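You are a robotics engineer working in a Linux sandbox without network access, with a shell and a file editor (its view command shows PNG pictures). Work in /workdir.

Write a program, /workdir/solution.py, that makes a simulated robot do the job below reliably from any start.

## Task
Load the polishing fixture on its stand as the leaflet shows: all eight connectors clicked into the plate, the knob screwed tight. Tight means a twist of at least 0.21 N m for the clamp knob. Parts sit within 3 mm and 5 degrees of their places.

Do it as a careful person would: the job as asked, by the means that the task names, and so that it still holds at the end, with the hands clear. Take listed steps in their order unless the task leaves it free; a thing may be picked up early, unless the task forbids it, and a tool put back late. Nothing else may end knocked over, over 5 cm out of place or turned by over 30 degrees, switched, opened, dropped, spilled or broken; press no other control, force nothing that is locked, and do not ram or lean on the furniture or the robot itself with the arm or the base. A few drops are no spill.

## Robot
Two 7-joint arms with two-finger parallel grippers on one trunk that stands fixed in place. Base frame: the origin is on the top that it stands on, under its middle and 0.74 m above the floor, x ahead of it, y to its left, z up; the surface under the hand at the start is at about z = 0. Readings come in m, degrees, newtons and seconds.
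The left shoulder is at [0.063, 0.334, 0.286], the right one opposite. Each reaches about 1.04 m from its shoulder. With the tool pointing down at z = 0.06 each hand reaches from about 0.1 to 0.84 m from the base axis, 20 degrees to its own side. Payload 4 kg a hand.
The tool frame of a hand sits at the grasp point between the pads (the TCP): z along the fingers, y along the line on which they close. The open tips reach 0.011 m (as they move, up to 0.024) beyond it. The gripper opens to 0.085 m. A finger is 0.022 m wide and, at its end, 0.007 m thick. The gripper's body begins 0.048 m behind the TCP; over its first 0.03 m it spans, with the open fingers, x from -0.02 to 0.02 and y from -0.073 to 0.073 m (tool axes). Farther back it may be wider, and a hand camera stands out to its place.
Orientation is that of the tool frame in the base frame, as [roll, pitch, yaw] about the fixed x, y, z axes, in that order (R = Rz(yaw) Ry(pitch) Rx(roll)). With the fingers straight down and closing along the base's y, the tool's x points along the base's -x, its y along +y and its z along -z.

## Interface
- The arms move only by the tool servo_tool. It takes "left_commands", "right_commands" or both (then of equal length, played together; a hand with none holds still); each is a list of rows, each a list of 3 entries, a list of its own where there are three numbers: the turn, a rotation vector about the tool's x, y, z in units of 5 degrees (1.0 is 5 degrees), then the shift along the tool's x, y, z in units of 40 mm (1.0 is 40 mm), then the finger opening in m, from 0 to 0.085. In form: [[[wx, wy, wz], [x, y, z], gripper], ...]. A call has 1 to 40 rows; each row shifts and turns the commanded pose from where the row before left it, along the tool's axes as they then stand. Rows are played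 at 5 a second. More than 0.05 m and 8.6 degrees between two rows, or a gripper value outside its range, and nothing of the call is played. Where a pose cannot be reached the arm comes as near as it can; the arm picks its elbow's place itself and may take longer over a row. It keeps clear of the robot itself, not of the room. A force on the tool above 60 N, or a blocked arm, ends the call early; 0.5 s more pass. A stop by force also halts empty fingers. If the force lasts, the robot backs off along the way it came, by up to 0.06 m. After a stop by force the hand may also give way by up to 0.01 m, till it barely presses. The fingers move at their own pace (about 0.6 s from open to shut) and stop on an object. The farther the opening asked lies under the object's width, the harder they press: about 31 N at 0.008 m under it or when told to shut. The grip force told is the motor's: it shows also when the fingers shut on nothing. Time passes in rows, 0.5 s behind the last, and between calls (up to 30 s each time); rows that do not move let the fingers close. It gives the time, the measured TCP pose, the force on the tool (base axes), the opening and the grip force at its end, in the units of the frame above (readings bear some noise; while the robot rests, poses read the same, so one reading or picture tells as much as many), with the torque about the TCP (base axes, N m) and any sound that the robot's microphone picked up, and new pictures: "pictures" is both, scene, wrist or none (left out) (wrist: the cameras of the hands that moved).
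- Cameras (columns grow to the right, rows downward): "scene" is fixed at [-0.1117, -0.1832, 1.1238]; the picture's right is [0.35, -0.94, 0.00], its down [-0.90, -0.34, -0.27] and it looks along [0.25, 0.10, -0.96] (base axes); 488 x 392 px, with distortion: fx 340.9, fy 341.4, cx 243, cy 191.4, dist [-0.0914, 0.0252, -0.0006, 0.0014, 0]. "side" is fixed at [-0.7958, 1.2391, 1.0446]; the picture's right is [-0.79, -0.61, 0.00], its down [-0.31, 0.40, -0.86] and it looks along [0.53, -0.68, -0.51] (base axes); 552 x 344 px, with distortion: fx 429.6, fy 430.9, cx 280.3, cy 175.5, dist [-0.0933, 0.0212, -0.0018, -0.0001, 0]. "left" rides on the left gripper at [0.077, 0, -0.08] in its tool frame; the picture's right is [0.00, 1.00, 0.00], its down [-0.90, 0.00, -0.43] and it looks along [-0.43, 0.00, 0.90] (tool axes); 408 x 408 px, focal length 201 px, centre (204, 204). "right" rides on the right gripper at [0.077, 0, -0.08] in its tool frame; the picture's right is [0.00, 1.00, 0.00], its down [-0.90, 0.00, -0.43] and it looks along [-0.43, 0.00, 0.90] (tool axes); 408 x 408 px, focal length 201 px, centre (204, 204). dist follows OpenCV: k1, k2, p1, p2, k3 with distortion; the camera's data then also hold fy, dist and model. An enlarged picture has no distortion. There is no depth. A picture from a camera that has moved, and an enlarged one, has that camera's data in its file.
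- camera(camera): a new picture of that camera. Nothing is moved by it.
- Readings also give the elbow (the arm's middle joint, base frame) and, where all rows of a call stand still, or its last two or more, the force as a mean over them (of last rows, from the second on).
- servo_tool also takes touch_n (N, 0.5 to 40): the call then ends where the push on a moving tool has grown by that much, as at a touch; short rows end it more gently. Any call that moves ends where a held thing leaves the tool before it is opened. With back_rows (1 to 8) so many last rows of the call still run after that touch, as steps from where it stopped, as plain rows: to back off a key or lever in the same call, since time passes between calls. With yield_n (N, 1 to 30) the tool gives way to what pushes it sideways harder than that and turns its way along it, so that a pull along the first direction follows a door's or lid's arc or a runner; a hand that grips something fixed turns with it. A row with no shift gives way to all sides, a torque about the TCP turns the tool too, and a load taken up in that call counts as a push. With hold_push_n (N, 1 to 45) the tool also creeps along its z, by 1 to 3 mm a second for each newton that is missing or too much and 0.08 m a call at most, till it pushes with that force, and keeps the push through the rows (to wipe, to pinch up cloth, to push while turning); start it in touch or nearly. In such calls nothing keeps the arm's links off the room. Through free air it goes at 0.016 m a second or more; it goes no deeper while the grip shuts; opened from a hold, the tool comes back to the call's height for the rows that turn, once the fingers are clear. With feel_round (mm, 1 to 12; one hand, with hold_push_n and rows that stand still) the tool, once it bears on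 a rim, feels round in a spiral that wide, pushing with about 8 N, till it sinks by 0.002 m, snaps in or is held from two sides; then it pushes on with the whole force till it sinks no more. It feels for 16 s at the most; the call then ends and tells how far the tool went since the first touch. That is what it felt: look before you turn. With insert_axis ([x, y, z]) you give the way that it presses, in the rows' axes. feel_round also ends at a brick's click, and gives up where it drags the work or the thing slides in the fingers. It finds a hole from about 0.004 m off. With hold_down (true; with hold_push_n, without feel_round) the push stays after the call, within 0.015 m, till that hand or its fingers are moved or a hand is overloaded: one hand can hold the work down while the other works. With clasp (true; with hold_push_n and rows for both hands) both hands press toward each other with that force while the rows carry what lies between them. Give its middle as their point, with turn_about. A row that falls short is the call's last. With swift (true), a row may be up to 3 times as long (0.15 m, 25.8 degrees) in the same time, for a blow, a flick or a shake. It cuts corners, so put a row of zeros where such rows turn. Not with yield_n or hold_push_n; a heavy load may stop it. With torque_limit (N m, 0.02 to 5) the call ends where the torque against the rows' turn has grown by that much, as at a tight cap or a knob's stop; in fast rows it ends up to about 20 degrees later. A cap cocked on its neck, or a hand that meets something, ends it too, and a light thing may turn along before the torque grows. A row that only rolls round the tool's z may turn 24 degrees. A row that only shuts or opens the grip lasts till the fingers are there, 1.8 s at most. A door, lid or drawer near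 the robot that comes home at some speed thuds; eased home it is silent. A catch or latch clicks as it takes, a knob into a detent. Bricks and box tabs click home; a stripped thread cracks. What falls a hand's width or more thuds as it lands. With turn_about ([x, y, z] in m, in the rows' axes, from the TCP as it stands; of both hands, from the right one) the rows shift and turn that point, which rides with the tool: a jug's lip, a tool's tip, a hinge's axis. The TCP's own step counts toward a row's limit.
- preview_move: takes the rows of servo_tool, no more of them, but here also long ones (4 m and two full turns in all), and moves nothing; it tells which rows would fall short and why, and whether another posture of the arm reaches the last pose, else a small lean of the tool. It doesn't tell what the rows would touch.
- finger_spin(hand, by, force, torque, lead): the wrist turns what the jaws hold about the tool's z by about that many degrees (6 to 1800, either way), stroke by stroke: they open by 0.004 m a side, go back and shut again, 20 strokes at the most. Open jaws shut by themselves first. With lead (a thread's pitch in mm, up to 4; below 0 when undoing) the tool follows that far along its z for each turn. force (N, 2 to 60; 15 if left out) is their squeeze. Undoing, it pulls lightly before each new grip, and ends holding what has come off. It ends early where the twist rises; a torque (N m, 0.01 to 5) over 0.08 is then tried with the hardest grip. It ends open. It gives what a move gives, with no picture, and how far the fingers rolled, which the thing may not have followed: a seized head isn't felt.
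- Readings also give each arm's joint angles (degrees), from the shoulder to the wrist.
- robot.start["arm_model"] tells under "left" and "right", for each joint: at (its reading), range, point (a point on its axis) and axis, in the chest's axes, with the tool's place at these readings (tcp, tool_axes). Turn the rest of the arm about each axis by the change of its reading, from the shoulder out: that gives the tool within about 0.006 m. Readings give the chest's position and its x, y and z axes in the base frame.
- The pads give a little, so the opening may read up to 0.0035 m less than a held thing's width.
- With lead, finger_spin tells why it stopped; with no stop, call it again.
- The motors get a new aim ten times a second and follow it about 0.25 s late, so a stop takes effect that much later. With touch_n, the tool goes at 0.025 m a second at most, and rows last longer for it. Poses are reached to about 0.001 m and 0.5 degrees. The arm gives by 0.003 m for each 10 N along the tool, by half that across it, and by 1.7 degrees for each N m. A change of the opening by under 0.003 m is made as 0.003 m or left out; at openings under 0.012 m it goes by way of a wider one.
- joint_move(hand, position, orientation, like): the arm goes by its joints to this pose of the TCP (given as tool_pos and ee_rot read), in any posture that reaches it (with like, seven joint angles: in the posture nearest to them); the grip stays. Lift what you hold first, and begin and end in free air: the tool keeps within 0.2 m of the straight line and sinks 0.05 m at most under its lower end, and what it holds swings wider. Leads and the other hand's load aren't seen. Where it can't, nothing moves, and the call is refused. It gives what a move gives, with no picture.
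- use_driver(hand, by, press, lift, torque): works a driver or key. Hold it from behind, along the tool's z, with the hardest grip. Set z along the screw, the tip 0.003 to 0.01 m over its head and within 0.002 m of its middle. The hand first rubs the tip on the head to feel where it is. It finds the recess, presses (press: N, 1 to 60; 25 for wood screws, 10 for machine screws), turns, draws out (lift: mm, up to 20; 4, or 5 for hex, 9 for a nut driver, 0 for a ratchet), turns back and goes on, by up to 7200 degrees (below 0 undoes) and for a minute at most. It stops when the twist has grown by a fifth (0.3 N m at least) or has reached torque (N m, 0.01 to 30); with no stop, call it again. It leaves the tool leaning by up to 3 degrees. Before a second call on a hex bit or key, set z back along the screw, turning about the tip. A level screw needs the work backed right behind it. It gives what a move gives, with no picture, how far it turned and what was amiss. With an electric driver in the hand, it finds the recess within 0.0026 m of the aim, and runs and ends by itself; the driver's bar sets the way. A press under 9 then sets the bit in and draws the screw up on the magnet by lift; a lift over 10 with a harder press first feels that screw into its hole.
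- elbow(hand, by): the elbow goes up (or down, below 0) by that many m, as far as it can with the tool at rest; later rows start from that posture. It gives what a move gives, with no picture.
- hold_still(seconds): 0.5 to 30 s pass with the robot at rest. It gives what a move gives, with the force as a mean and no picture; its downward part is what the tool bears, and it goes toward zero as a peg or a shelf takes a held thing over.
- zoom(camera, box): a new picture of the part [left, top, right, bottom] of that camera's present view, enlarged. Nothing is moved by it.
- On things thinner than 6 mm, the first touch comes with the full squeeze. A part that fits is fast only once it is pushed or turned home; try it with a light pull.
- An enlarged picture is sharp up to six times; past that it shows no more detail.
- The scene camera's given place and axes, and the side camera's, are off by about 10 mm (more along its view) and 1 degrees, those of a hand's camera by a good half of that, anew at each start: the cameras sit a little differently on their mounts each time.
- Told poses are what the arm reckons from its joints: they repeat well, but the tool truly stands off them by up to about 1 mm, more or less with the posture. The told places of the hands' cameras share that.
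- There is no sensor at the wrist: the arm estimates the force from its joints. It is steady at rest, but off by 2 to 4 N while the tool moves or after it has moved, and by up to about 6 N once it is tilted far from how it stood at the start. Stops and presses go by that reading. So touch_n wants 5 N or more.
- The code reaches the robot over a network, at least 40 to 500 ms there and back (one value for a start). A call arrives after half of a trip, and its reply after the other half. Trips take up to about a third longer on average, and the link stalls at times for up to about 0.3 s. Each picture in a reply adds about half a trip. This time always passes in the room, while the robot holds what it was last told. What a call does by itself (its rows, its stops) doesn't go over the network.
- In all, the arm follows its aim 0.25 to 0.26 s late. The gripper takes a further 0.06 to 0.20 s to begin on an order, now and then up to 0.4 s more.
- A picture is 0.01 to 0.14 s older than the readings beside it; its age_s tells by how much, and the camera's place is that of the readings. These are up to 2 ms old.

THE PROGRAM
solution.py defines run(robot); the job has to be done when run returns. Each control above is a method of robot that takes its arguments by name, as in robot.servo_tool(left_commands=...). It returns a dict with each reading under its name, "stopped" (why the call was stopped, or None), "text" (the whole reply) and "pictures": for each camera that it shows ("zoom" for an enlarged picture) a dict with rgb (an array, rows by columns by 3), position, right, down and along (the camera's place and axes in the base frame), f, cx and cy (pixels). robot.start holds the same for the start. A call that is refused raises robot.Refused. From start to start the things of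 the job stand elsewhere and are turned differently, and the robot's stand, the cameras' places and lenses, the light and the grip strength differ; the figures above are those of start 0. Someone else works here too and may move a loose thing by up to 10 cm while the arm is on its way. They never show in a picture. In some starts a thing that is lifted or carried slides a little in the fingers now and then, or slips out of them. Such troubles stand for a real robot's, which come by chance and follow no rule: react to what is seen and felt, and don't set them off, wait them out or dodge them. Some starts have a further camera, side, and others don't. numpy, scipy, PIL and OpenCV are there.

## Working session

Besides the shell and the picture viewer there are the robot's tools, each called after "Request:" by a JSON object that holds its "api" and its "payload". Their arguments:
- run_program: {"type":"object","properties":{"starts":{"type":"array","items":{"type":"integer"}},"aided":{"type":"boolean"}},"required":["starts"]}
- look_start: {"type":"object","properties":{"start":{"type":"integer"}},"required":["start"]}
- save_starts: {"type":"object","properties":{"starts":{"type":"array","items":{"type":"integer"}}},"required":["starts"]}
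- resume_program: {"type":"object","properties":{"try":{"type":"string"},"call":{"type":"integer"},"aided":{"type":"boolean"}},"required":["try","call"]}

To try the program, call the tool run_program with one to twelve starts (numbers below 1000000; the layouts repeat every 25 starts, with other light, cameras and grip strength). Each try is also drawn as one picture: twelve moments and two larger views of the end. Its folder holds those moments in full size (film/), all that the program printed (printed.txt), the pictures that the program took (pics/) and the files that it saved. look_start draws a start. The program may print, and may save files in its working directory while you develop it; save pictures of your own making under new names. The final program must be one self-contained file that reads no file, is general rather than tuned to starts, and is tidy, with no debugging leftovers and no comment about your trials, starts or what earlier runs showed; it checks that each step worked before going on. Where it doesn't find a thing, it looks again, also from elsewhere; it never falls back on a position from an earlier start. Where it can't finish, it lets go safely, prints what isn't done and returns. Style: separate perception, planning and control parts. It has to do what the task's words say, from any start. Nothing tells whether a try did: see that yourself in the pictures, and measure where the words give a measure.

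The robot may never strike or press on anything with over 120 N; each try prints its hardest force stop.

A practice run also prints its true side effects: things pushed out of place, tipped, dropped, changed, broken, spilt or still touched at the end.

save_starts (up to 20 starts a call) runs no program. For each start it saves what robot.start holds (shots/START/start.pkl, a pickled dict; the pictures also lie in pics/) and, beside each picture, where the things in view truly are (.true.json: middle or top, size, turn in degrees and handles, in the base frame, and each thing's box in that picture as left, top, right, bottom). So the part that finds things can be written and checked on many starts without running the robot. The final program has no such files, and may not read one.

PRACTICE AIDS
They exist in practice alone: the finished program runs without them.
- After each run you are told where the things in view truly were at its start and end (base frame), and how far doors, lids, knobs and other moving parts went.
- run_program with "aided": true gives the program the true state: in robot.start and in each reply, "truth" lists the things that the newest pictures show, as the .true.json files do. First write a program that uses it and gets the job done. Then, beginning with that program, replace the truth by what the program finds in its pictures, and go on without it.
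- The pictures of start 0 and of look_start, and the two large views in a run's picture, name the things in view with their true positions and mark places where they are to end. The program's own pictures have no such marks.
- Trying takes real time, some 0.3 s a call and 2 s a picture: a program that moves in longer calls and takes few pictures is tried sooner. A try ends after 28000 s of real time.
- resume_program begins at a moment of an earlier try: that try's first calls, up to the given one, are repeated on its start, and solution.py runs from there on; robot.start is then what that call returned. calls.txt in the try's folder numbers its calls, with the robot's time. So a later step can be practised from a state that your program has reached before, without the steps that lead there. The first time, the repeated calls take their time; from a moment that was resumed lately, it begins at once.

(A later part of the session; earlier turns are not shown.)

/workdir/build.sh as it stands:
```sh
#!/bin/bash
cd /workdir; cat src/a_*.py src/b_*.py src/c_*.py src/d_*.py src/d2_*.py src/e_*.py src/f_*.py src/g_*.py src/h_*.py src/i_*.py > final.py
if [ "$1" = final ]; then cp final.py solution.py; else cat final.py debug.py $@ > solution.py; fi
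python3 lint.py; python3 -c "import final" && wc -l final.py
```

Request:
{"api": "run_program", "payload": {"starts": [6,1,3,5,8,9,10,12,13,15,17,19], "aided": true}}

```text
start 6: the program ran to its end; ended at 790 s after 507 calls; force stops 0; side effects: none; picture: runs/043_start6/film.png
truly, at the start (base frame, m): polishing plate middle [0.13, 0.156, 0.047], turned 132.0 degrees; boot guide middle [0.246, 0.357, 0.015], turned -15.0 degrees; large ring weight middle [0.208, -0.377, 0.007], turned -161.0 degrees; small ring weight middle [0.363, -0.374, 0.007], turned -147.0 degrees; cured connector middle [0.161, -0.044, 0.036], turned -88.0 degrees; cured connector middle [0.163, -0.086, 0.036], turned -88.0 degrees; cured connector middle [0.164, -0.128, 0.036], turned -88.0 degrees; cured connector middle [0.165, -0.17, 0.036], turned -88.0 degrees; cured connector middle [0.232, -0.13, 0.036], turned -84.0 degrees; cured connector middle [0.237, -0.172, 0.036], turned -84.0 degrees; cured connector middle [0.241, -0.214, 0.036], turned -84.0 degrees; cured connector middle [0.246, -0.255, 0.036], turned -84.0 degrees; clamp knob middle [0.361, 0.319, 0.009], turned 71.0 degrees; leaflet middle [0.501, -0.012, 0.133], turned -79.0 degrees; far connector holder middle [0.239, -0.193, 0.009], turned -84.0 degrees
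truly, at the end (base frame, m): polishing plate middle [0.255, 0.0, 0.077], turned 90.0 degrees; boot guide middle [0.246, 0.357, 0.015], turned -15.0 degrees; large ring weight middle [0.208, -0.377, 0.007], turned -161.0 degrees; small ring weight middle [0.363, -0.374, 0.007], turned -147.0 degrees; cured connector middle [0.189, -0.026, 0.028], turned -78.0 degrees; cured connector middle [0.237, 0.044, 0.061], turned -90.0 degrees; cured connector middle [0.237, -0.045, 0.061], turned -90.0 degrees; cured connector middle [0.211, -0.019, 0.062], turned -90.0 degrees; cured connector middle [0.274, -0.045, 0.061], turned -89.0 degrees; cured connector middle [0.3, -0.018, 0.062], turned 91.0 degrees; cured connector middle [0.273, 0.044, 0.061], turned -90.0 degrees; cured connector middle [0.3, 0.018, 0.061], turned 90.0 degrees; clamp knob middle [0.361, 0.319, 0.009], turned 71.0 degrees
Setback: the connector slipped out.
Setback: the fingers didn't close on the connector.
Setback: the fingers didn't close on the connector.
Setback: the fingers didn't close on the connector.
Setback: the fingers didn't close on the connector.
Setback: the fingers didn't close on the connector.
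Setback: the fingers didn't close on the connector.
Setback: the connector has slid in the fingers.
Setback: the connector slipped out.
Setback: the connector slipped out.
EXP the connector isn't found
end {'calls': 502, 't': 789.7, 'pics': 171}

start 1: the program ran to its end; ended at 681 s after 456 calls; force stops 0; side effects: none; picture: runs/043_start1/film.png
truly, at the start (base frame, m): polishing plate middle [0.119, 0.171, 0.047], turned 111.0 degrees; boot guide middle [0.324, 0.43, 0.015], turned 37.0 degrees; large ring weight middle [0.483, -0.337, 0.007], turned -121.0 degrees; small ring weight middle [0.315, -0.25, 0.007], turned 28.0 degrees; cured connector middle [0.081, -0.048, 0.036], turned -80.0 degrees; cured connector middle [0.088, -0.089, 0.036], turned -80.0 degrees; cured connector middle [0.096, -0.13, 0.036], turned -80.0 degrees; cured connector middle [0.24, -0.183, 0.036], turned -110.0 degrees; cured connector middle [0.225, -0.222, 0.036], turned -110.0 degrees; cured connector middle [0.21, -0.262, 0.036], turned -110.0 degrees; cured connector middle [0.196, -0.301, 0.036], turned -110.0 degrees; clamp knob middle [0.349, 0.291, 0.009], turned -122.0 degrees; leaflet middle [0.475, 0.031, 0.133], turned -92.0 degrees; far connector holder middle [0.218, -0.242, 0.009], turned -110.0 degrees
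truly, at the end (base frame, m): polishing plate middle [0.255, -0.001, 0.077], turned 90.0 degrees; boot guide middle [0.324, 0.43, 0.015], turned 37.0 degrees; large ring weight middle [0.483, -0.337, 0.007], turned -121.0 degrees; small ring weight middle [0.315, -0.25, 0.007], turned 28.0 degrees; cured connector middle [0.237, 0.044, 0.062], turned 90.0 degrees; cured connector middle [0.211, 0.018, 0.061], turned -90.0 degrees; cured connector middle [0.237, -0.045, 0.061], turned -90.0 degrees; cured connector middle [0.211, -0.019, 0.061], turned -91.0 degrees; cured connector middle [0.3, -0.019, 0.061], turned -90.0 degrees; cured connector middle [0.3, 0.018, 0.062], turned -89.0 degrees; cured connector middle [0.274, 0.044, 0.061], turned -90.0 degrees; cured connector middle [0.196, -0.301, 0.036], turned -110.0 degrees; clamp knob middle [0.349, 0.291, 0.009], turned -122.0 degrees
Setback: the connector slipped out.
Setback: the connector has slid in the fingers.
Setback: the connector has slid in the fingers.
Setback: the connector has slid in the fingers.
Setback: the connector has slid in the fingers.
Setback: the connector has slid in the fingers.
Setback: the connector has slid in the fingers.
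Setback: the connector has slid in the fingers.
Setback: the connector has slid in the fingers.
Setback: the connector has slid in the fingers.
Setback: the connector has slid in the fingers.
Setback: the connector has slid in the fingers.
Setback: the connector has slid in the fingers.
Setback: the connector has slid in the fingers.
EXP too many setbacks in a row
Setback: the connector slipped out.
Setback: the connector slipped out.
Setback: the left arm has no free path.
Setback: the left arm has no free path.
end {'calls': 451, 't': 680.5, 'pics': 151}

start 3: the program ran to its end; ended at 602 s after 375 calls; force stops 0; side effects: none; picture: runs/043_start3/film.png
truly, at the start (base frame, m): polishing plate middle [0.213, 0.188, 0.047], turned 156.0 degrees; boot guide middle [0.264, 0.451, 0.015], turned 110.0 degrees; large ring weight middle [0.281, -0.431, 0.007], turned 53.0 degrees; small ring weight middle [0.486, -0.26, 0.007], turned -78.0 degrees; cured connector middle [0.161, -0.05, 0.036], turned -86.0 degrees; cured connector middle [0.164, -0.092, 0.036], turned -86.0 degrees; cured connector middle [0.167, -0.134, 0.036], turned -86.0 degrees; cured connector middle [0.323, -0.126, 0.036], turned -88.0 degrees; cured connector middle [0.325, -0.168, 0.036], turned -88.0 degrees; cured connector middle [0.326, -0.21, 0.036], turned -88.0 degrees; cured connector middle [0.328, -0.252, 0.036], turned -88.0 degrees; clamp knob middle [0.339, 0.158, 0.009], turned -15.0 degrees; leaflet middle [0.492, 0.058, 0.133], turned -88.0 degrees; far connector holder middle [0.326, -0.189, 0.009], turned -88.0 degrees; near connector holder middle [0.166, -0.113, 0.009], turned -86.0 degrees
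truly, at the end (base frame, m): polishing plate middle [0.255, 0.0, 0.077], turned 91.0 degrees; boot guide middle [0.264, 0.451, 0.015], turned 110.0 degrees; large ring weight middle [0.281, -0.431, 0.007], turned 53.0 degrees; small ring weight middle [0.486, -0.26, 0.007], turned -78.0 degrees; cured connector middle [0.237, -0.045, 0.061], turned -89.0 degrees; cured connector middle [0.195, -0.053, 0.028], turned -89.0 degrees; cured connector middle [0.21, 0.017, 0.061], turned 91.0 degrees; cured connector middle [0.236, 0.044, 0.061], turned -89.0 degrees; cured connector middle [0.274, -0.044, 0.061], turned -89.0 degrees; cured connector middle [0.299, -0.018, 0.062], turned -90.0 degrees; cured connector middle [0.299, 0.019, 0.061], turned 91.0 degrees; cured connector middle [0.272, 0.044, 0.061], turned -89.0 degrees; clamp knob middle [0.339, 0.158, 0.009], turned -15.0 degrees
Setback: the connector slipped out.
Setback: the connector slipped out.
Setback: the connector slipped out.
Setback: no grasp brings the connector on.
Setback: no grasp brings the connector on.
Setback: no grasp brings the connector on.
Setback: no grasp brings the connector on.
Setback: no grasp brings the connector on.
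Setback: no grasp brings the connector on.
Setback: no grasp brings the connector on.
Setback: no grasp brings the connector on.
Setback: no grasp brings the connector on.
Setback: no grasp brings the connector on.
Setback: no grasp brings the connector on.
Setback: no grasp brings the connector on.
Setback: no grasp brings the connector on.
Setback: no grasp brings the connector on.
Setback: no grasp brings the connector on.
EXP too many setbacks in a row
end {'calls': 371, 't': 601.8, 'pics': 123}

start 5: the program ran to its end; ended at 993 s after 553 calls; force stops 0; side effects: none; picture: runs/043_start5/film.png
truly, at the start (base frame, m): polishing plate middle [0.138, -0.019, 0.047], turned -171.0 degrees; boot guide middle [0.16, 0.175, 0.015], turned -107.0 degrees; large ring weight middle [0.41, -0.45, 0.007], turned 6.0 degrees; small ring weight middle [0.317, -0.557, 0.007], turned 171.0 degrees; cured connector middle [0.181, -0.329, 0.036], turned -105.0 degrees; cured connector middle [0.17, -0.369, 0.036], turned -105.0 degrees; cured connector middle [0.159, -0.41, 0.036], turned -105.0 degrees; cured connector middle [0.148, -0.45, 0.036], turned -105.0 degrees; cured connector middle [0.29, -0.344, 0.036], turned -99.0 degrees; cured connector middle [0.284, -0.385, 0.036], turned -99.0 degrees; cured connector middle [0.277, -0.427, 0.036], turned -99.0 degrees; cured connector middle [0.27, -0.468, 0.036], turned -99.0 degrees; clamp knob middle [0.25, 0.058, 0.009], turned -143.0 degrees; leaflet middle [0.483, -0.132, 0.133], turned -101.0 degrees; far connector holder middle [0.28, -0.406, 0.009], turned -99.0 degrees; near connector holder middle [0.164, -0.389, 0.009], turned -105.0 degrees
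truly, at the end (base frame, m): polishing plate middle [0.255, -0.199, 0.077], turned 90.0 degrees; boot guide middle [0.16, 0.175, 0.015], turned -107.0 degrees; large ring weight middle [0.41, -0.45, 0.007], turned 6.0 degrees; small ring weight middle [0.317, -0.557, 0.007], turned 171.0 degrees; cured connector middle [0.211, -0.181, 0.061], turned 90.0 degrees; cured connector middle [0.237, -0.242, 0.061], turned -90.0 degrees; cured connector middle [0.211, -0.217, 0.061], turned -91.0 degrees; cured connector middle [0.237, -0.155, 0.062], turned 90.0 degrees; cured connector middle [0.274, -0.155, 0.061], turned -90.0 degrees; cured connector middle [0.3, -0.181, 0.061], turned -90.0 degrees; cured connector middle [0.3, -0.218, 0.061], turned -90.0 degrees; cured connector middle [0.273, -0.244, 0.061], turned -90.0 degrees; clamp knob middle [0.25, 0.058, 0.009], turned -143.0 degrees
Setback: the connector slipped out.
Setback: the connector slipped out.
Setback: the connector has slid in the fingers.
Setback: a joint move was refused: it found no way there; nothing moved.
Setback: a joint move was refused: it found no way there; nothing moved.
Setback: a joint move was refused: it found no way there; nothing moved.
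Setback: a joint move was refused: it found no way there; nothing moved.
Setback: a joint move was refused: it found no way there; nothing moved.
Setback: a joint move was refused: it found no way there; nothing moved.
Setback: a joint move was refused: it found no way there; nothing moved.
Setback: a joint move was refused: it found no way there; nothing moved.
Setback: a joint move was refused: it found no way there; nothing moved.
Setback: the connector slipped out.
end {'calls': 549, 't': 993.0, 'pics': 182}

start 8: the program ran to its end; ended at 659 s after 383 calls; force stops 0; side effects: none; picture: runs/043_start8/film.png
truly, at the start (base frame, m): polishing plate middle [0.226, 0.262, 0.047], turned 19.0 degrees; boot guide middle [0.221, 0.451, 0.015], turned -124.0 degrees; large ring weight middle [0.18, -0.367, 0.007], turned -35.0 degrees; small ring weight middle [0.202, -0.273, 0.007], turned -104.0 degrees; cured connector middle [0.05, -0.091, 0.036], turned -64.0 degrees; cured connector middle [0.069, -0.129, 0.036], turned -64.0 degrees; cured connector middle [0.087, -0.167, 0.036], turned -64.0 degrees; cured connector middle [0.105, -0.204, 0.036], turned -64.0 degrees; cured connector middle [0.281, -0.078, 0.036], turned -76.0 degrees; cured connector middle [0.291, -0.119, 0.036], turned -76.0 degrees; cured connector middle [0.301, -0.16, 0.036], turned -76.0 degrees; cured connector middle [0.311, -0.2, 0.036], turned -76.0 degrees; clamp knob middle [0.343, 0.092, 0.009], turned 58.0 degrees; leaflet middle [0.494, 0.073, 0.133], turned -91.0 degrees; far connector holder middle [0.296, -0.139, 0.009], turned -76.0 degrees
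truly, at the end (base frame, m): polishing plate middle [0.205, 0.051, 0.077], turned 90.0 degrees; boot guide middle [0.221, 0.451, 0.015], turned -124.0 degrees; large ring weight middle [0.18, -0.367, 0.007], turned -35.0 degrees; small ring weight middle [0.202, -0.273, 0.007], turned -104.0 degrees; cured connector middle [0.186, 0.095, 0.061], turned -90.0 degrees; cured connector middle [0.186, 0.006, 0.061], turned -90.0 degrees; cured connector middle [0.16, 0.032, 0.061], turned -90.0 degrees; cured connector middle [0.16, 0.069, 0.061], turned 90.0 degrees; cured connector middle [0.223, 0.006, 0.062], turned 90.0 degrees; cured connector middle [0.249, 0.069, 0.061], turned -90.0 degrees; cured connector middle [0.223, 0.095, 0.061], turned -90.0 degrees; cured connector middle [0.249, 0.032, 0.061], turned -91.0 degrees; clamp knob middle [0.343, 0.092, 0.009], turned 58.0 degrees
Setback: the connector slipped out.
Setback: the connector slipped out.
Setback: the connector slipped out.
Setback: the connector has slid in the fingers.
end {'calls': 380, 't': 658.6, 'pics': 123}

start 9: the program ran to its end; ended at 828 s after 476 calls; force stops 0; side effects: none; picture: runs/043_start9/film.png
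truly, at the start (base frame, m): polishing plate middle [0.134, 0.16, 0.047], turned 169.0 degrees; boot guide middle [0.2, 0.346, 0.015], turned -107.0 degrees; large ring weight middle [0.293, -0.432, 0.007], turned 73.0 degrees; small ring weight middle [0.39, -0.367, 0.007], turned 52.0 degrees; cured connector middle [0.213, -0.15, 0.036], turned -117.0 degrees; cured connector middle [0.194, -0.188, 0.036], turned -117.0 degrees; cured connector middle [0.176, -0.225, 0.036], turned -117.0 degrees; cured connector middle [0.157, -0.263, 0.036], turned -117.0 degrees; cured connector middle [0.33, -0.122, 0.036], turned -81.0 degrees; cured connector middle [0.337, -0.164, 0.036], turned -81.0 degrees; cured connector middle [0.343, -0.205, 0.036], turned -81.0 degrees; cured connector middle [0.35, -0.246, 0.036], turned -81.0 degrees; clamp knob middle [0.474, 0.192, 0.009], turned -5.0 degrees; leaflet middle [0.491, -0.064, 0.133], turned -89.0 degrees; far connector holder middle [0.34, -0.184, 0.009], turned -81.0 degrees; near connector holder middle [0.185, -0.207, 0.009], turned -117.0 degrees
truly, at the end (base frame, m): polishing plate middle [0.255, 0.0, 0.077], turned 89.0 degrees; boot guide middle [0.2, 0.346, 0.015], turned -107.0 degrees; large ring weight middle [0.293, -0.432, 0.007], turned 73.0 degrees; small ring weight middle [0.39, -0.367, 0.007], turned 52.0 degrees; cured connector middle [0.237, 0.045, 0.061], turned -91.0 degrees; cured connector middle [0.236, -0.044, 0.061], turned -90.0 degrees; cured connector middle [0.212, 0.02, 0.061], turned 88.0 degrees; cured connector middle [0.21, -0.017, 0.061], turned 89.0 degrees; cured connector middle [0.3, 0.018, 0.061], turned -91.0 degrees; cured connector middle [0.299, -0.019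, 0.061], turned -91.0 degrees; cured connector middle [0.274, 0.044, 0.061], turned -91.0 degrees; cured connector middle [0.272, -0.044, 0.061], turned -90.0 degrees; clamp knob middle [0.474, 0.192, 0.009], turned -5.0 degrees
Setback: the connector slipped out.
Setback: the connector slipped out.
Setback: the connector slipped out.
end {'calls': 473, 't': 827.7, 'pics': 146}

start 10: the program ran to its end; ended at 556 s after 393 calls; force stops 0; side effects: none; picture: runs/043_start10/film.png
truly, at the start (base frame, m): polishing plate middle [0.253, 0.1, 0.047], turned 54.0 degrees; boot guide middle [0.464, 0.261, 0.015], turned -41.0 degrees; large ring weight middle [0.221, -0.52, 0.007], turned -100.0 degrees; small ring weight middle [0.31, -0.533, 0.007], turned -156.0 degrees; cured connector middle [0.157, -0.245, 0.036], turned -87.0 degrees; cured connector middle [0.159, -0.287, 0.036], turned -87.0 degrees; cured connector middle [0.162, -0.329, 0.036], turned -87.0 degrees; cured connector middle [0.164, -0.371, 0.036], turned -87.0 degrees; cured connector middle [0.357, -0.252, 0.036], turned -95.0 degrees; cured connector middle [0.353, -0.294, 0.036], turned -95.0 degrees; cured connector middle [0.349, -0.335, 0.036], turned -95.0 degrees; cured connector middle [0.345, -0.377, 0.036], turned -95.0 degrees; clamp knob middle [0.362, -0.074, 0.009], turned 102.0 degrees; leaflet middle [0.505, -0.159, 0.133], turned -87.0 degrees; far connector holder middle [0.351, -0.314, 0.009], turned -95.0 degrees; leaflet middle [0.876, -0.18, 0.133], turned 90.0 degrees
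truly, at the end (base frame, m): polishing plate middle [0.255, -0.1, 0.077], turned 89.0 degrees; boot guide middle [0.464, 0.261, 0.015], turned -41.0 degrees; large ring weight middle [0.221, -0.52, 0.007], turned -100.0 degrees; small ring weight middle [0.31, -0.533, 0.007], turned -156.0 degrees; cured connector middle [0.236, -0.144, 0.061], turned -90.0 degrees; cured connector middle [0.211, -0.081, 0.062], turned 90.0 degrees; cured connector middle [0.21, -0.118, 0.061], turned -90.0 degrees; cured connector middle [0.237, -0.055, 0.061], turned 89.0 degrees; cured connector middle [0.273, -0.144, 0.061], turned -91.0 degrees; cured connector middle [0.299, -0.082, 0.061], turned -90.0 degrees; cured connector middle [0.274, -0.055, 0.061], turned -90.0 degrees; cured connector middle [0.299, -0.118, 0.061], turned -91.0 degrees; clamp knob middle [0.362, -0.074, 0.009], turned 102.0 degrees
Setback: the connector slipped out.
Setback: the connector slipped out.
Setback: the connector slipped out.
Setback: a joint move was refused: it found no way there; nothing moved.
Setback: a joint move was refused: it found no way there; nothing moved.
Setback: a joint move was refused: it found no way there; nothing moved.
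end {'calls': 390, 't': 556.0, 'pics': 121}

start 12: the program ran to its end; ended at 683 s after 387 calls; force stops 0; side effects: none; picture: runs/043_start12/film.png
truly, at the start (base frame, m): polishing plate middle [0.157, 0.157, 0.047], turned 98.0 degrees; boot guide middle [0.289, 0.404, 0.015], turned -150.0 degrees; large ring weight middle [0.146, -0.43, 0.007], turned -143.0 degrees; small ring weight middle [0.089, -0.182, 0.007], turned -167.0 degrees; cured connector middle [0.223, -0.156, 0.036], turned -88.0 degrees; cured connector middle [0.225, -0.198, 0.036], turned -88.0 degrees; cured connector middle [0.226, -0.24, 0.036], turned -88.0 degrees; cured connector middle [0.227, -0.282, 0.036], turned -88.0 degrees; cured connector middle [0.356, -0.171, 0.036], turned -99.0 degrees; cured connector middle [0.349, -0.212, 0.036], turned -99.0 degrees; cured connector middle [0.342, -0.254, 0.036], turned -99.0 degrees; cured connector middle [0.336, -0.295, 0.036], turned -99.0 degrees; clamp knob middle [0.375, 0.077, 0.009], turned 122.0 degrees; leaflet middle [0.524, -0.051, 0.133], turned -91.0 degrees; far connector holder middle [0.346, -0.233, 0.009], turned -99.0 degrees; near connector holder middle [0.225, -0.219, 0.009], turned -88.0 degrees
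truly, at the end (base frame, m): polishing plate middle [0.255, 0.001, 0.077], turned 91.0 degrees; boot guide middle [0.289, 0.404, 0.015], turned -150.0 degrees; large ring weight middle [0.146, -0.43, 0.007], turned -143.0 degrees; small ring weight middle [0.089, -0.182, 0.007], turned -167.0 degrees; cured connector middle [0.236, 0.045, 0.061], turned -89.0 degrees; cured connector middle [0.21, 0.018, 0.062], turned 91.0 degrees; cured connector middle [0.211, -0.019, 0.061], turned -90.0 degrees; cured connector middle [0.237, -0.044, 0.061], turned -89.0 degrees; cured connector middle [0.273, 0.045, 0.061], turned 90.0 degrees; cured connector middle [0.299, -0.017, 0.062], turned -89.0 degrees; cured connector middle [0.274, -0.044, 0.061], turned -90.0 degrees; cured connector middle [0.299, 0.019, 0.061], turned -88.0 degrees; clamp knob middle [0.375, 0.077, 0.009], turned 122.0 degrees
Setback: the connector slipped out.
Setback: the connector slipped out.
Setback: the connector slipped out.
end {'calls': 384, 't': 682.8, 'pics': 124}

start 13: the program ran to its end; ended at 638 s after 450 calls; force stops 0; side effects: none; picture: runs/043_start13/film.png
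truly, at the start (base frame, m): polishing plate middle [0.25, 0.318, 0.047], turned -74.0 degrees; boot guide middle [0.218, 0.553, 0.015], turned 153.0 degrees; large ring weight middle [-0.012, -0.237, 0.007], turned -80.0 degrees; small ring weight middle [0.256, -0.223, 0.007], turned 103.0 degrees; cured connector middle [0.095, 0.051, 0.036], turned -73.0 degrees; cured connector middle [0.107, 0.011, 0.036], turned -73.0 degrees; cured connector middle [0.12, -0.029, 0.036], turned -73.0 degrees; cured connector middle [0.132, -0.069, 0.036], turned -73.0 degrees; cured connector middle [0.247, -0.041, 0.036], turned -57.0 degrees; cured connector middle [0.27, -0.076, 0.036], turned -57.0 degrees; cured connector middle [0.293, -0.111, 0.036], turned -57.0 degrees; cured connector middle [0.316, -0.146, 0.036], turned -57.0 degrees; clamp knob middle [0.073, 0.127, 0.009], turned 36.0 degrees; leaflet middle [0.462, 0.047, 0.133], turned -91.0 degrees; far connector holder middle [0.281, -0.093, 0.009], turned -57.0 degrees; near connector holder middle [0.113, -0.009, 0.009], turned -73.0 degrees
truly, at the end (base frame, m): polishing plate middle [0.205, 0.1, 0.077], turned -91.0 degrees; boot guide middle [0.218, 0.553, 0.015], turned 153.0 degrees; large ring weight middle [-0.012, -0.237, 0.007], turned -80.0 degrees; small ring weight middle [0.256, -0.223, 0.007], turned 103.0 degrees; cured connector middle [0.162, 0.119, 0.062], turned -90.0 degrees; cured connector middle [0.16, 0.083, 0.061], turned -91.0 degrees; cured connector middle [0.188, 0.145, 0.061], turned -91.0 degrees; cured connector middle [0.186, 0.056, 0.061], turned -91.0 degrees; cured connector middle [0.223, 0.056, 0.061], turned -91.0 degrees; cured connector middle [0.249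, 0.081, 0.061], turned -91.0 degrees; cured connector middle [0.25, 0.118, 0.061], turned 89.0 degrees; clamp knob middle [0.073, 0.127, 0.009], turned 36.0 degrees
Setback: the connector slipped out.
Setback: the connector has slid in the fingers.
Setback: the connector slipped out.
Setback: the connector slipped out.
end {'calls': 447, 't': 637.8, 'pics': 143}

start 15: the program ran to its end; ended at 585 s after 447 calls; force stops 0; side effects: none; picture: runs/043_start15/film.png
truly, at the start (base frame, m): polishing plate middle [0.197, 0.17, 0.047], turned -122.0 degrees; boot guide middle [0.289, 0.389, 0.015], turned 157.0 degrees; large ring weight middle [0.414, -0.348, 0.007], turned -102.0 degrees; small ring weight middle [0.385, -0.2, 0.007], turned -176.0 degrees; cured connector middle [0.189, -0.174, 0.036], turned -98.0 degrees; cured connector middle [0.183, -0.216, 0.036], turned -98.0 degrees; cured connector middle [0.177, -0.257, 0.036], turned -98.0 degrees; cured connector middle [0.172, -0.299, 0.036], turned -98.0 degrees; cured connector middle [0.289, -0.129, 0.036], turned -84.0 degrees; cured connector middle [0.294, -0.171, 0.036], turned -84.0 degrees; cured connector middle [0.298, -0.213, 0.036], turned -84.0 degrees; cured connector middle [0.302, -0.255, 0.036], turned -84.0 degrees; clamp knob middle [0.497, 0.268, 0.009], turned -43.0 degrees; leaflet middle [0.533, -0.077, 0.133], turned -87.0 degrees; far connector holder middle [0.296, -0.192, 0.009], turned -84.0 degrees; near connector holder middle [0.18, -0.237, 0.009], turned -98.0 degrees
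truly, at the end (base frame, m): polishing plate middle [0.255, 0.001, 0.077], turned -90.0 degrees; boot guide middle [0.289, 0.389, 0.015], turned 157.0 degrees; large ring weight middle [0.414, -0.348, 0.007], turned -102.0 degrees; small ring weight middle [0.385, -0.2, 0.007], turned -176.0 degrees; cured connector middle [0.211, -0.017, 0.061], turned -90.0 degrees; cured connector middle [0.237, -0.044, 0.061], turned -90.0 degrees; cured connector middle [0.211, 0.019, 0.061], turned 90.0 degrees; cured connector middle [0.237, 0.045, 0.061], turned -90.0 degrees; cured connector middle [0.299, 0.019, 0.061], turned -90.0 degrees; cured connector middle [0.299, -0.018, 0.061], turned -90.0 degrees; cured connector middle [0.273, -0.044, 0.061], turned -90.0 degrees; cured connector middle [0.274, 0.045, 0.061], turned -91.0 degrees; clamp knob middle [0.497, 0.268, 0.009], turned -43.0 degrees
Setback: the connector slipped out.
Setback: the right arm didn't arrive: stopped (right hand): the held thing left the tool; the commanded pose is now the measured one.
Setback: the connector slipped out.
Setback: the connector slipped out.
Setback: the connector slipped out.
Setback: a joint move was refused: it found no way there; nothing moved.
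end {'calls': 444, 't': 585.3, 'pics': 147}

start 17: the program ran to its end; ended at 887 s after 467 calls; force stops 0; side effects: none; picture: runs/043_start17/film.png
truly, at the start (base frame, m): polishing plate middle [0.243, 0.269, 0.047], turned -97.0 degrees; boot guide middle [0.304, 0.492, 0.015], turned -157.0 degrees; large ring weight middle [0.171, -0.406, 0.007], turned -25.0 degrees; small ring weight middle [0.015, -0.215, 0.007], turned 178.0 degrees; cured connector middle [0.103, -0.005, 0.036], turned -68.0 degrees; cured connector middle [0.118, -0.044, 0.036], turned -68.0 degrees; cured connector middle [0.134, -0.083, 0.036], turned -68.0 degrees; cured connector middle [0.15, -0.122, 0.036], turned -68.0 degrees; cured connector middle [0.308, -0.045, 0.036], turned -93.0 degrees; cured connector middle [0.306, -0.087, 0.036], turned -93.0 degrees; cured connector middle [0.304, -0.129, 0.036], turned -93.0 degrees; cured connector middle [0.302, -0.171, 0.036], turned -93.0 degrees; clamp knob middle [0.302, 0.136, 0.009], turned 5.0 degrees; leaflet middle [0.481, 0.1, 0.133], turned -86.0 degrees; far connector holder middle [0.305, -0.108, 0.009], turned -93.0 degrees
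truly, at the end (base frame, m): polishing plate middle [0.204, 0.05, 0.077], turned -90.0 degrees; boot guide middle [0.304, 0.492, 0.015], turned -157.0 degrees; large ring weight middle [0.171, -0.406, 0.007], turned -25.0 degrees; small ring weight middle [0.015, -0.215, 0.007], turned 178.0 degrees; cured connector middle [0.16, 0.031, 0.061], turned 90.0 degrees; cured connector middle [0.16, 0.068, 0.061], turned -90.0 degrees; cured connector middle [0.186, 0.005, 0.062], turned -89.0 degrees; cured connector middle [0.186, 0.094, 0.061], turned -90.0 degrees; cured connector middle [0.249, 0.068, 0.061], turned -90.0 degrees; cured connector middle [0.223, 0.094, 0.061], turned -90.0 degrees; cured connector middle [0.249, 0.031, 0.061], turned -90.0 degrees; clamp knob middle [0.302, 0.136, 0.009], turned 5.0 degrees
Setback: the connector slipped out.
Setback: the connector has slid in the fingers.
Setback: the connector slipped out.
Setback: the fingers didn't close on the connector.
Setback: the fingers didn't close on the connector.
Setback: the connector slipped out.
end {'calls': 463, 't': 886.4, 'pics': 166}

start 19: the program ran to its end; ended at 839 s after 484 calls; force stops 0; side effects: none; picture: runs/043_start19/film.png
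truly, at the start (base frame, m): polishing plate middle [0.15, 0.182, 0.047], turned -150.0 degrees; boot guide middle [0.21, 0.4, 0.015], turned -35.0 degrees; large ring weight middle [0.161, -0.386, 0.007], turned 179.0 degrees; small ring weight middle [0.098, -0.221, 0.007], turned 142.0 degrees; cured connector middle [0.19, -0.127, 0.036], turned -76.0 degrees; cured connector middle [0.2, -0.168, 0.036], turned -76.0 degrees; cured connector middle [0.21, -0.209, 0.036], turned -76.0 degrees; cured connector middle [0.22, -0.249, 0.036], turned -76.0 degrees; cured connector middle [0.332, -0.127, 0.036], turned -94.0 degrees; cured connector middle [0.329, -0.169, 0.036], turned -94.0 degrees; cured connector middle [0.327, -0.211, 0.036], turned -94.0 degrees; cured connector middle [0.324, -0.253, 0.036], turned -94.0 degrees; clamp knob middle [0.288, 0.136, 0.009], turned -24.0 degrees; leaflet middle [0.472, -0.007, 0.133], turned -89.0 degrees; far connector holder middle [0.328, -0.19, 0.009], turned -94.0 degrees; near connector holder middle [0.205, -0.188, 0.009], turned -76.0 degrees
truly, at the end (base frame, m): polishing plate middle [0.256, 0.0, 0.077], turned -90.0 degrees; boot guide middle [0.21, 0.4, 0.015], turned -35.0 degrees; large ring weight middle [0.161, -0.386, 0.007], turned 179.0 degrees; small ring weight middle [0.098, -0.221, 0.007], turned 142.0 degrees; cured connector middle [0.237, 0.045, 0.061], turned -90.0 degrees; cured connector middle [0.211, -0.018, 0.061], turned -90.0 degrees; cured connector middle [0.237, -0.044, 0.061], turned -90.0 degrees; cured connector middle [0.3, -0.018, 0.061], turned -90.0 degrees; cured connector middle [0.274, 0.045, 0.061], turned -90.0 degrees; cured connector middle [0.274, -0.044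, 0.061], turned -90.0 degrees; cured connector middle [0.3, 0.019, 0.061], turned -90.0 degrees; clamp knob middle [0.288, 0.136, 0.009], turned -24.0 degrees
Setback: the connector slipped out.
Setback: the right arm didn't arrive: None.
Setback: the connector slipped out.
Setback: the fingers didn't close on the connector.
Setback: the connector isn't seen in its place.
Setback: the connector slipped out.
Setback: the fingers didn't close on the connector.
end {'calls': 481, 't': 839.0, 'pics': 156}
```

```bash
cd /workdir; ./build.sh | tail -1; f=runs/043_start1/debug.txt; n=$(grep -n DROP $f | head -1 | cut -d: -f1); sed -n "$n,+75p" $f | cut -c1-190 | grep -v "  fit#"
```

```text
2402 final.py
[76 t96] DROP [274.   -34.57 143.94]
[77 t97]   servo r  [274.9 -34.9 186.2] F[-1.9  0.3 -0.5] g19.9  ['heard: thud'] 
[78 t98]   servo r  [274.9 -34.9 186.2] F[-1.9  0.3 -0.4] g0.0   
[78 t98] TRUTH [([0.286, 0.007, 0.045], -178.0, 90)] [([0.092, -0.11], -80.0), ([0.218, -0.242], -110.0)]
[79 t100]   servo r  [274.9 -34.9 186.1] F[-1.8  0.4 -0.6] g16.8   
[79 t100] PRINT Setback: the connector slipped out.
[80 t101]   joint r  [290.1 -43.4 173.4] F[0.6 1.4 1.3] g16.8 dq1 q[ 22.  24. -19. 108. -14.  56. 119.]   
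[84 t104]   joint r  [363.4 -50.5 173.7] F[-1.6  3.4 -2.6] g16.8 dq3 q[ 26.  24.  -3. 108. -24.  52. 107.]   
[87 t104]   silh#41,38 mid[286.77   6.74  44.92] lean91 dir92 s0.52/0.62
[87 t104] PICK connector right (-70, 22) c6 [287.67 -20.74  45.35]
[88 t121]   joint r  [433.3 255.8 360.2] F[-0.2  1.9  1.8] g16.8 dq1 q[  49.   25.  -20.   88. -127.  -26.   41.]   
[89 t124]   joint r  [286.8  20.4 172.5] F[ 0.5  0.8 -1.8] g16.8 dq2 q[  51.   38.  -22.   86. -159.  -80.   13.]   
[93 t126]   servo r  [285.5  20.2 119.1] F[-0.8  0.5 -2.3] g16.8   
[95 t129]   servo r {'touch_n': 9} [286.2  20.2  72.5] F[ 0.2  1.1 -2. ] g16.8   
[96 t131]   servo r {'touch_n': 9} [286.5  20.3  67.4] F[ 0.1 -1.2  0.3] g16.8   
[97 t132]   servo r  [286.4  20.1  68.2] F[ 0.  -0.7 -3.9] g16.8   
[98 t133]   servo r  [287.2  21.2  70.5] F[3.2 0.4 0. ] g5.9   
[99 t134]   servo r  [285.6  20.6 173.2] F[ 1.2 -0.6 -3.1] g5.9   
[99 t134] PLACE connector right (-70, 22) c0 [234.67 159.26   4.  ] STAGE
[100 t138]   joint r  [193.6 159.4 172.9] F[ 3.3 -1.1 -2.2] g5.9 dq3 q[  72.   35.  -23.   90. -142.  -63.   69.]   
[101 t138]   held#45 connector d[0. 0. 0.] r[-0. -0.  0.] s0.00/0.00 at [235.39 159.62 147.18]
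[103 t141]   servo r  [193.2 159.2  43.3] F[1.9 1.  0.5] g5.9   
[104 t141]   held#46 connector d[0. 0. 0.] r[-0. -0.  0.] s0.00/0.00 at [234.99 159.34  17.58]
[105 t142]   servo r  [193.4 159.3  36.2] F[ 1.3  0.9 -0.7] g5.9   
[106 t143]   servo r {'touch_n': 9} [193.3 159.4  28.1] F[ 2.7  0.3 -2.5] g5.9 TOUCH  
[107 t145]   servo r  [193.4 159.5  28. ] F[ 2.8  0.5 -2.6] g16.8   
[108 t147]   servo r  [192.9 159.3 171.6] F[ 1.   2.1 -3.3] g16.8   
[109 t147] PICK connector right (-35, 3) c0 [233.21 155.85   4.  ]
[110 t150]   joint r  [203.8 156.8 169.7] F[ 0.   0.7 -1.6] g16.8 dq0 q[  90.   47.  -20.   93. -114.  -83.   36.]   
[114 t153]   servo r  [206.2 157.4  78.4] F[ 1.3  0.1 -2. ] g16.8   
[116 t156]   servo r {'touch_n': 9} [206.2 157.2  27.6] F[-0.1  1.7  0.2] g16.8   
[117 t157]   servo r {'touch_n': 9} [206.2 157.6  22.9] F[0.4 0.8 2.6] g16.8   
[118 t158]   servo r  [205.9 157.7  23.7] F[ 0.9  0.9 -0.8] g16.8   
[119 t160]   servo r  [206.  157.6  24.6] F[0.6 1.4 1.3] g9.0   
[120 t162]   servo r  [206.1 156.5 169.8] F[-0.1 -0.6 -3.1] g9.0   
[120 t162] PLACE connector right (-35, 3) c2 [113.21 215.85   0.  ] STAGE
[121 t164]   joint r  [291.2 128.3 229.6] F[ 2.3 -0.8 -3.4] g9.0 dq1 q[  73.   39.  -24.   87. -123.  -83.   38.]   
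[122 t166]   joint r  [316.1 211.2 182.9] F[ 1.2  2.1 -2.5] g9.0 dq0 q[  47.   55.  -50.   58. -139.  -85.   72.]   
[123 t168]   joint r  [138.  215.6 174.6] F[ 2.   0.7 -1.1] g9.0 dq0 q[  39.   67.  -70.   65. -155.  -80.   87.]   
[124 t168]   held#51 connector d[-2.58 -0.01  1.81] r[ 0.01 -0.   -0.01] s0.18/0.32 at [114.25 215.88 144.83]
[125 t170]   servo r  [138.1 216.1 214.7] F[-0.7  2.3 -2. ] g9.0   
[126 t170]   held#52 connector d[-2.27  0.11  1.58] r[ 0.02  0.   -0.02] s0.23/0.32 at [114.84 216.26 184.86]
[127 t171]   servo r  [137.9 215.4 174.4] F[-0.7  0.1 -1.9] g9.0   
[127 t171] PRINT Setback: the connector has slid in the fingers.
[127 t171] PLACE connector right (-35, 3) c2 [117.35 215.65   0.  ] STAGE
[128 t171]   held#53 connector d[-2.24 -0.    1.57] r[ 0. -0. -0.] s0.19/0.30 at [114.62 215.67 144.6 ]
[129 t173]   servo r  [138.  216.  215.1] F[ 0.1  2.6 -3.5] g9.0   
[130 t173]   held#54 connector d[-2.27  0.09  1.58] r[ 0.02  0.   -0.01] s0.23/0.32 at [114.74 216.13 185.26]
[131 t175]   servo r  [138.4 215.8 174. ] F[-1.6  0.8 -1.5] g9.0   
[131 t175] PRINT Setback: the connector has slid in the fingers.
[131 t175] PLACE connector right (-35, 3) c2 [117.85 215.92   0.  ] STAGE
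[132 t175]   held#55 connector d[-3.02  0.12  2.12] r[0. 0. 0.] s0.41/0.32 at [114.16 215.81 144.2 ]
[133 t176]   servo r  [138.1 216.2 214.6] F[-0.3  1.9 -3.5] g9.0   
[134 t176]   held#56 connector d[-2.34 -0.04  1.64] r[-0.  0.  0.] s0.19/0.30 at [114.7  216.37 184.8 ]
[135 t178]   servo r  [138.2 216.3 174. ] F[-0.9  2.1 -0.9] g9.0   
[135 t178] PRINT Setback: the connector has slid in the fingers.
[135 t178] PLACE connector right (-35, 3) c2 [117.65 216.42   0.  ] STAGE
[136 t178]   held#57 connector d[-3.04  0.15  2.13] r[0. 0. 0.] s0.41/0.32 at [113.94 216.28 144.2 ]
[137 t180]   servo r  [138.  216.2 214.4] F[ 1.1  0.4 -3.6] g9.0   
[138 t180]   held#58 connector d[-2.32  0.03  1.62] r[ 0.01  0.   -0.01] s0.23/0.32 at [114.68 216.33 184.56]
[139 t181]   servo r  [138.1 216.2 174.6] F[ 1.   1.3 -1.1] g9.0   
[139 t181] PRINT Setback: the connector has slid in the fingers.
[139 t181] PLACE connector right (-35, 3) c2 [117.55 216.32   0.  ] STAGE
[140 t181]   held#59 connector d[-3.01  0.17  2.11] r[ 0.  0. -0.] s0.41/0.32 at [113.87 216.16 144.8 ]
[141 t183]   servo r  [137.8 216.4 214.2] F[ 0.7  1.8 -1.1] g9.0   
[142 t183]   held#60 connector d[-2.49 -0.01  1.74] r[ 0.01  0.   -0.01] s0.26/0.33 at [114.27 216.5  184.36]
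[143 t185]   servo r  [137.9 215.7 173.7] F[ 1.2  2.7 -0.1] g9.0   
[143 t185] PRINT Setback: the connector has slid in the fingers.
[143 t185] PLACE connector right (-35, 3) c2 [117.35 215.82   0.  ] STAGE
[144 t185]   held#61 connector d[-3.05  0.1   2.14] r[-0.  0.  0.] s0.41/0.32 at [113.62 215.73 143.9 ]
[145 t186]   servo r  [137.7 215.9 214.5] F[-1.3  0.6 -1.6] g9.0   
[146 t186]   held#62 connector d[-2.32 -0.02  1.63] r[ 0.  0. -0.] s0.19/0.30 at [114.32 216.01 184.7 ]
[147 t188]   servo r  [138.5 216.3 174.3] F[ 0.7  1.5 -0.4] g9.0   
[147 t188] PRINT Setback: the connector has slid in the fingers.
[147 t188] PLACE connector right (-35, 3) c2 [117.95 216.42   0.  ] STAGE
```

```bash
cd /workdir; f=runs/043_start6/debug.txt; n=$(grep -n DROP $f | tail -1 | cut -d: -f1); sed -n "$n,+60p" $f | cut -c1-190 | grep -v "  fit#\|joint"
```

```text
[403 t618] DROP [188.66 -25.47 144.63]
[404 t619]   servo l  [188.6 -25.6 185.6] F[-1.1  0.4  0.9] g19.6  ['heard: thud'] 
[405 t620]   servo l  [188.6 -25.6 185.5] F[-1.2  0.4  0.9] g0.0   
[405 t620] TRUTH [([0.189, -0.026, 0.028], -78.0, 0)] [([0.163, -0.107], -88.0), ([0.24, -0.195], -85.0)]
[406 t622]   servo l  [188.6 -25.6 185.5] F[-1.2  0.4  0.9] g16.8   
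[406 t622] PRINT Setback: the connector slipped out.
[414 t626]   silh#135,132 mid[188.57 -25.68  27.5 ] lean0 dir0 s0.48/1.00
[418 t631]   silh#138,132 mid[186.11 -26.38  27.5 ] lean0 dir0 s0.16/0.83
[418 t631]   silh#138,135 mid[176.75 -39.68  32.12] lean120 dir-131 s0.25/0.75
[422 t637]   silh#141,132 mid[188.44 -25.94  27.5 ] lean0 dir0 s0.50/1.00
[422 t637]   silh#141,135 mid[198.23 -26.62  55.98] lean33 dir2 s0.34/1.00
[422 t637]   silh#141,138 mid[188.59 -26.27  27.5 ] lean0 dir0 s0.43/0.88
[430 t658]   silh#145,135 mid[  -6.27 -220.57   27.5 ] lean0 dir0 s0.00/0.00
[430 t658]   silh#145,138 mid[  -6.27 -220.57   27.5 ] lean0 dir0 s0.00/0.00
[430 t658]   silh#145,141 mid[  -6.27 -220.57   27.5 ] lean0 dir0 s0.00/0.00
[434 t661]   silh#148,138 mid[  -6.27 -220.57   27.5 ] lean0 dir0 s0.00/0.00
[434 t661]   silh#148,141 mid[  -6.27 -220.57   27.5 ] lean0 dir0 s0.00/0.00
[434 t661]   silh#148,145 mid[  -6.27 -220.57   27.5 ] lean0 dir0 s0.00/0.00
[445 t683]   silh#154,141 mid[187.04 -23.77  27.5 ] lean0 dir0 s0.42/1.00
[445 t683]   silh#154,145 mid[181.23 -15.07  27.5 ] lean0 dir0 s0.00/0.00
[445 t683]   silh#154,148 mid[181.23 -15.07  27.5 ] lean0 dir0 s0.00/0.00
[449 t689]   silh#157,145 mid[167.73 -27.07  35.5 ] lean0 dir0 s0.00/0.00
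[449 t689]   silh#157,148 mid[167.73 -27.07  35.5 ] lean0 dir0 s0.00/0.00
[449 t689]   silh#157,154 mid[186.44 -25.08  27.5 ] lean0 dir0 s0.51/1.00
[475 t744] PRINT EXP the connector isn't found
[475 t744] TRUTH [([0.189, -0.026, 0.028], -78.0, 0)] []
[475 t744] PICK connector left (90, (0, 0)) c0 [ 165.55 -169.86    7.63]
```

```bash
cd /workdir; python3 lv.py 043_start6 132 135 138 141 154 157 -c 3 -n; for f in runs/04[123]_*/debug.txt; do grep -B6 "has slid" $f | grep "held#" | awk -v f=$f '{for(i=1;i<=NF;i++) if($i ~ /^s0\./ || $i ~ /^s1\./) printf "%s:%s ", $4, $i} END{if(NR) print f}' | cut -c1-260; done
```

```text
polishing:s0.94/0.81 runs/041_start111/debug.txt
boot:s0.86/0.78 runs/042_start106/debug.txt
boot:s0.97/0.72 runs/042_start125/debug.txt
polishing:s0.89/0.83 runs/042_start128/debug.txt
connector:s0.18/0.32 connector:s0.23/0.32 connector:s0.19/0.30 connector:s0.23/0.32 connector:s0.41/0.32 connector:s0.19/0.30 connector:s0.41/0.32 connector:s0.23/0.32 connector:s0.41/0.32 connector:s0.26/0.33 connector:s0.41/0.32 connector:s0.19/0.30 connecto
connector:s0.29/0.30 connector:s0.40/0.30 runs/043_start13/debug.txt
connector:s0.36/0.32 connector:s0.41/0.32 runs/043_start17/debug.txt
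connector:s0.43/0.30 connector:s0.38/0.30 runs/043_start5/debug.txt
connector:s0.43/0.31 connector:s0.45/0.29 runs/043_start6/debug.txt
connector:s0.38/0.30 connector:s0.38/0.30 runs/043_start8/debug.txt
```

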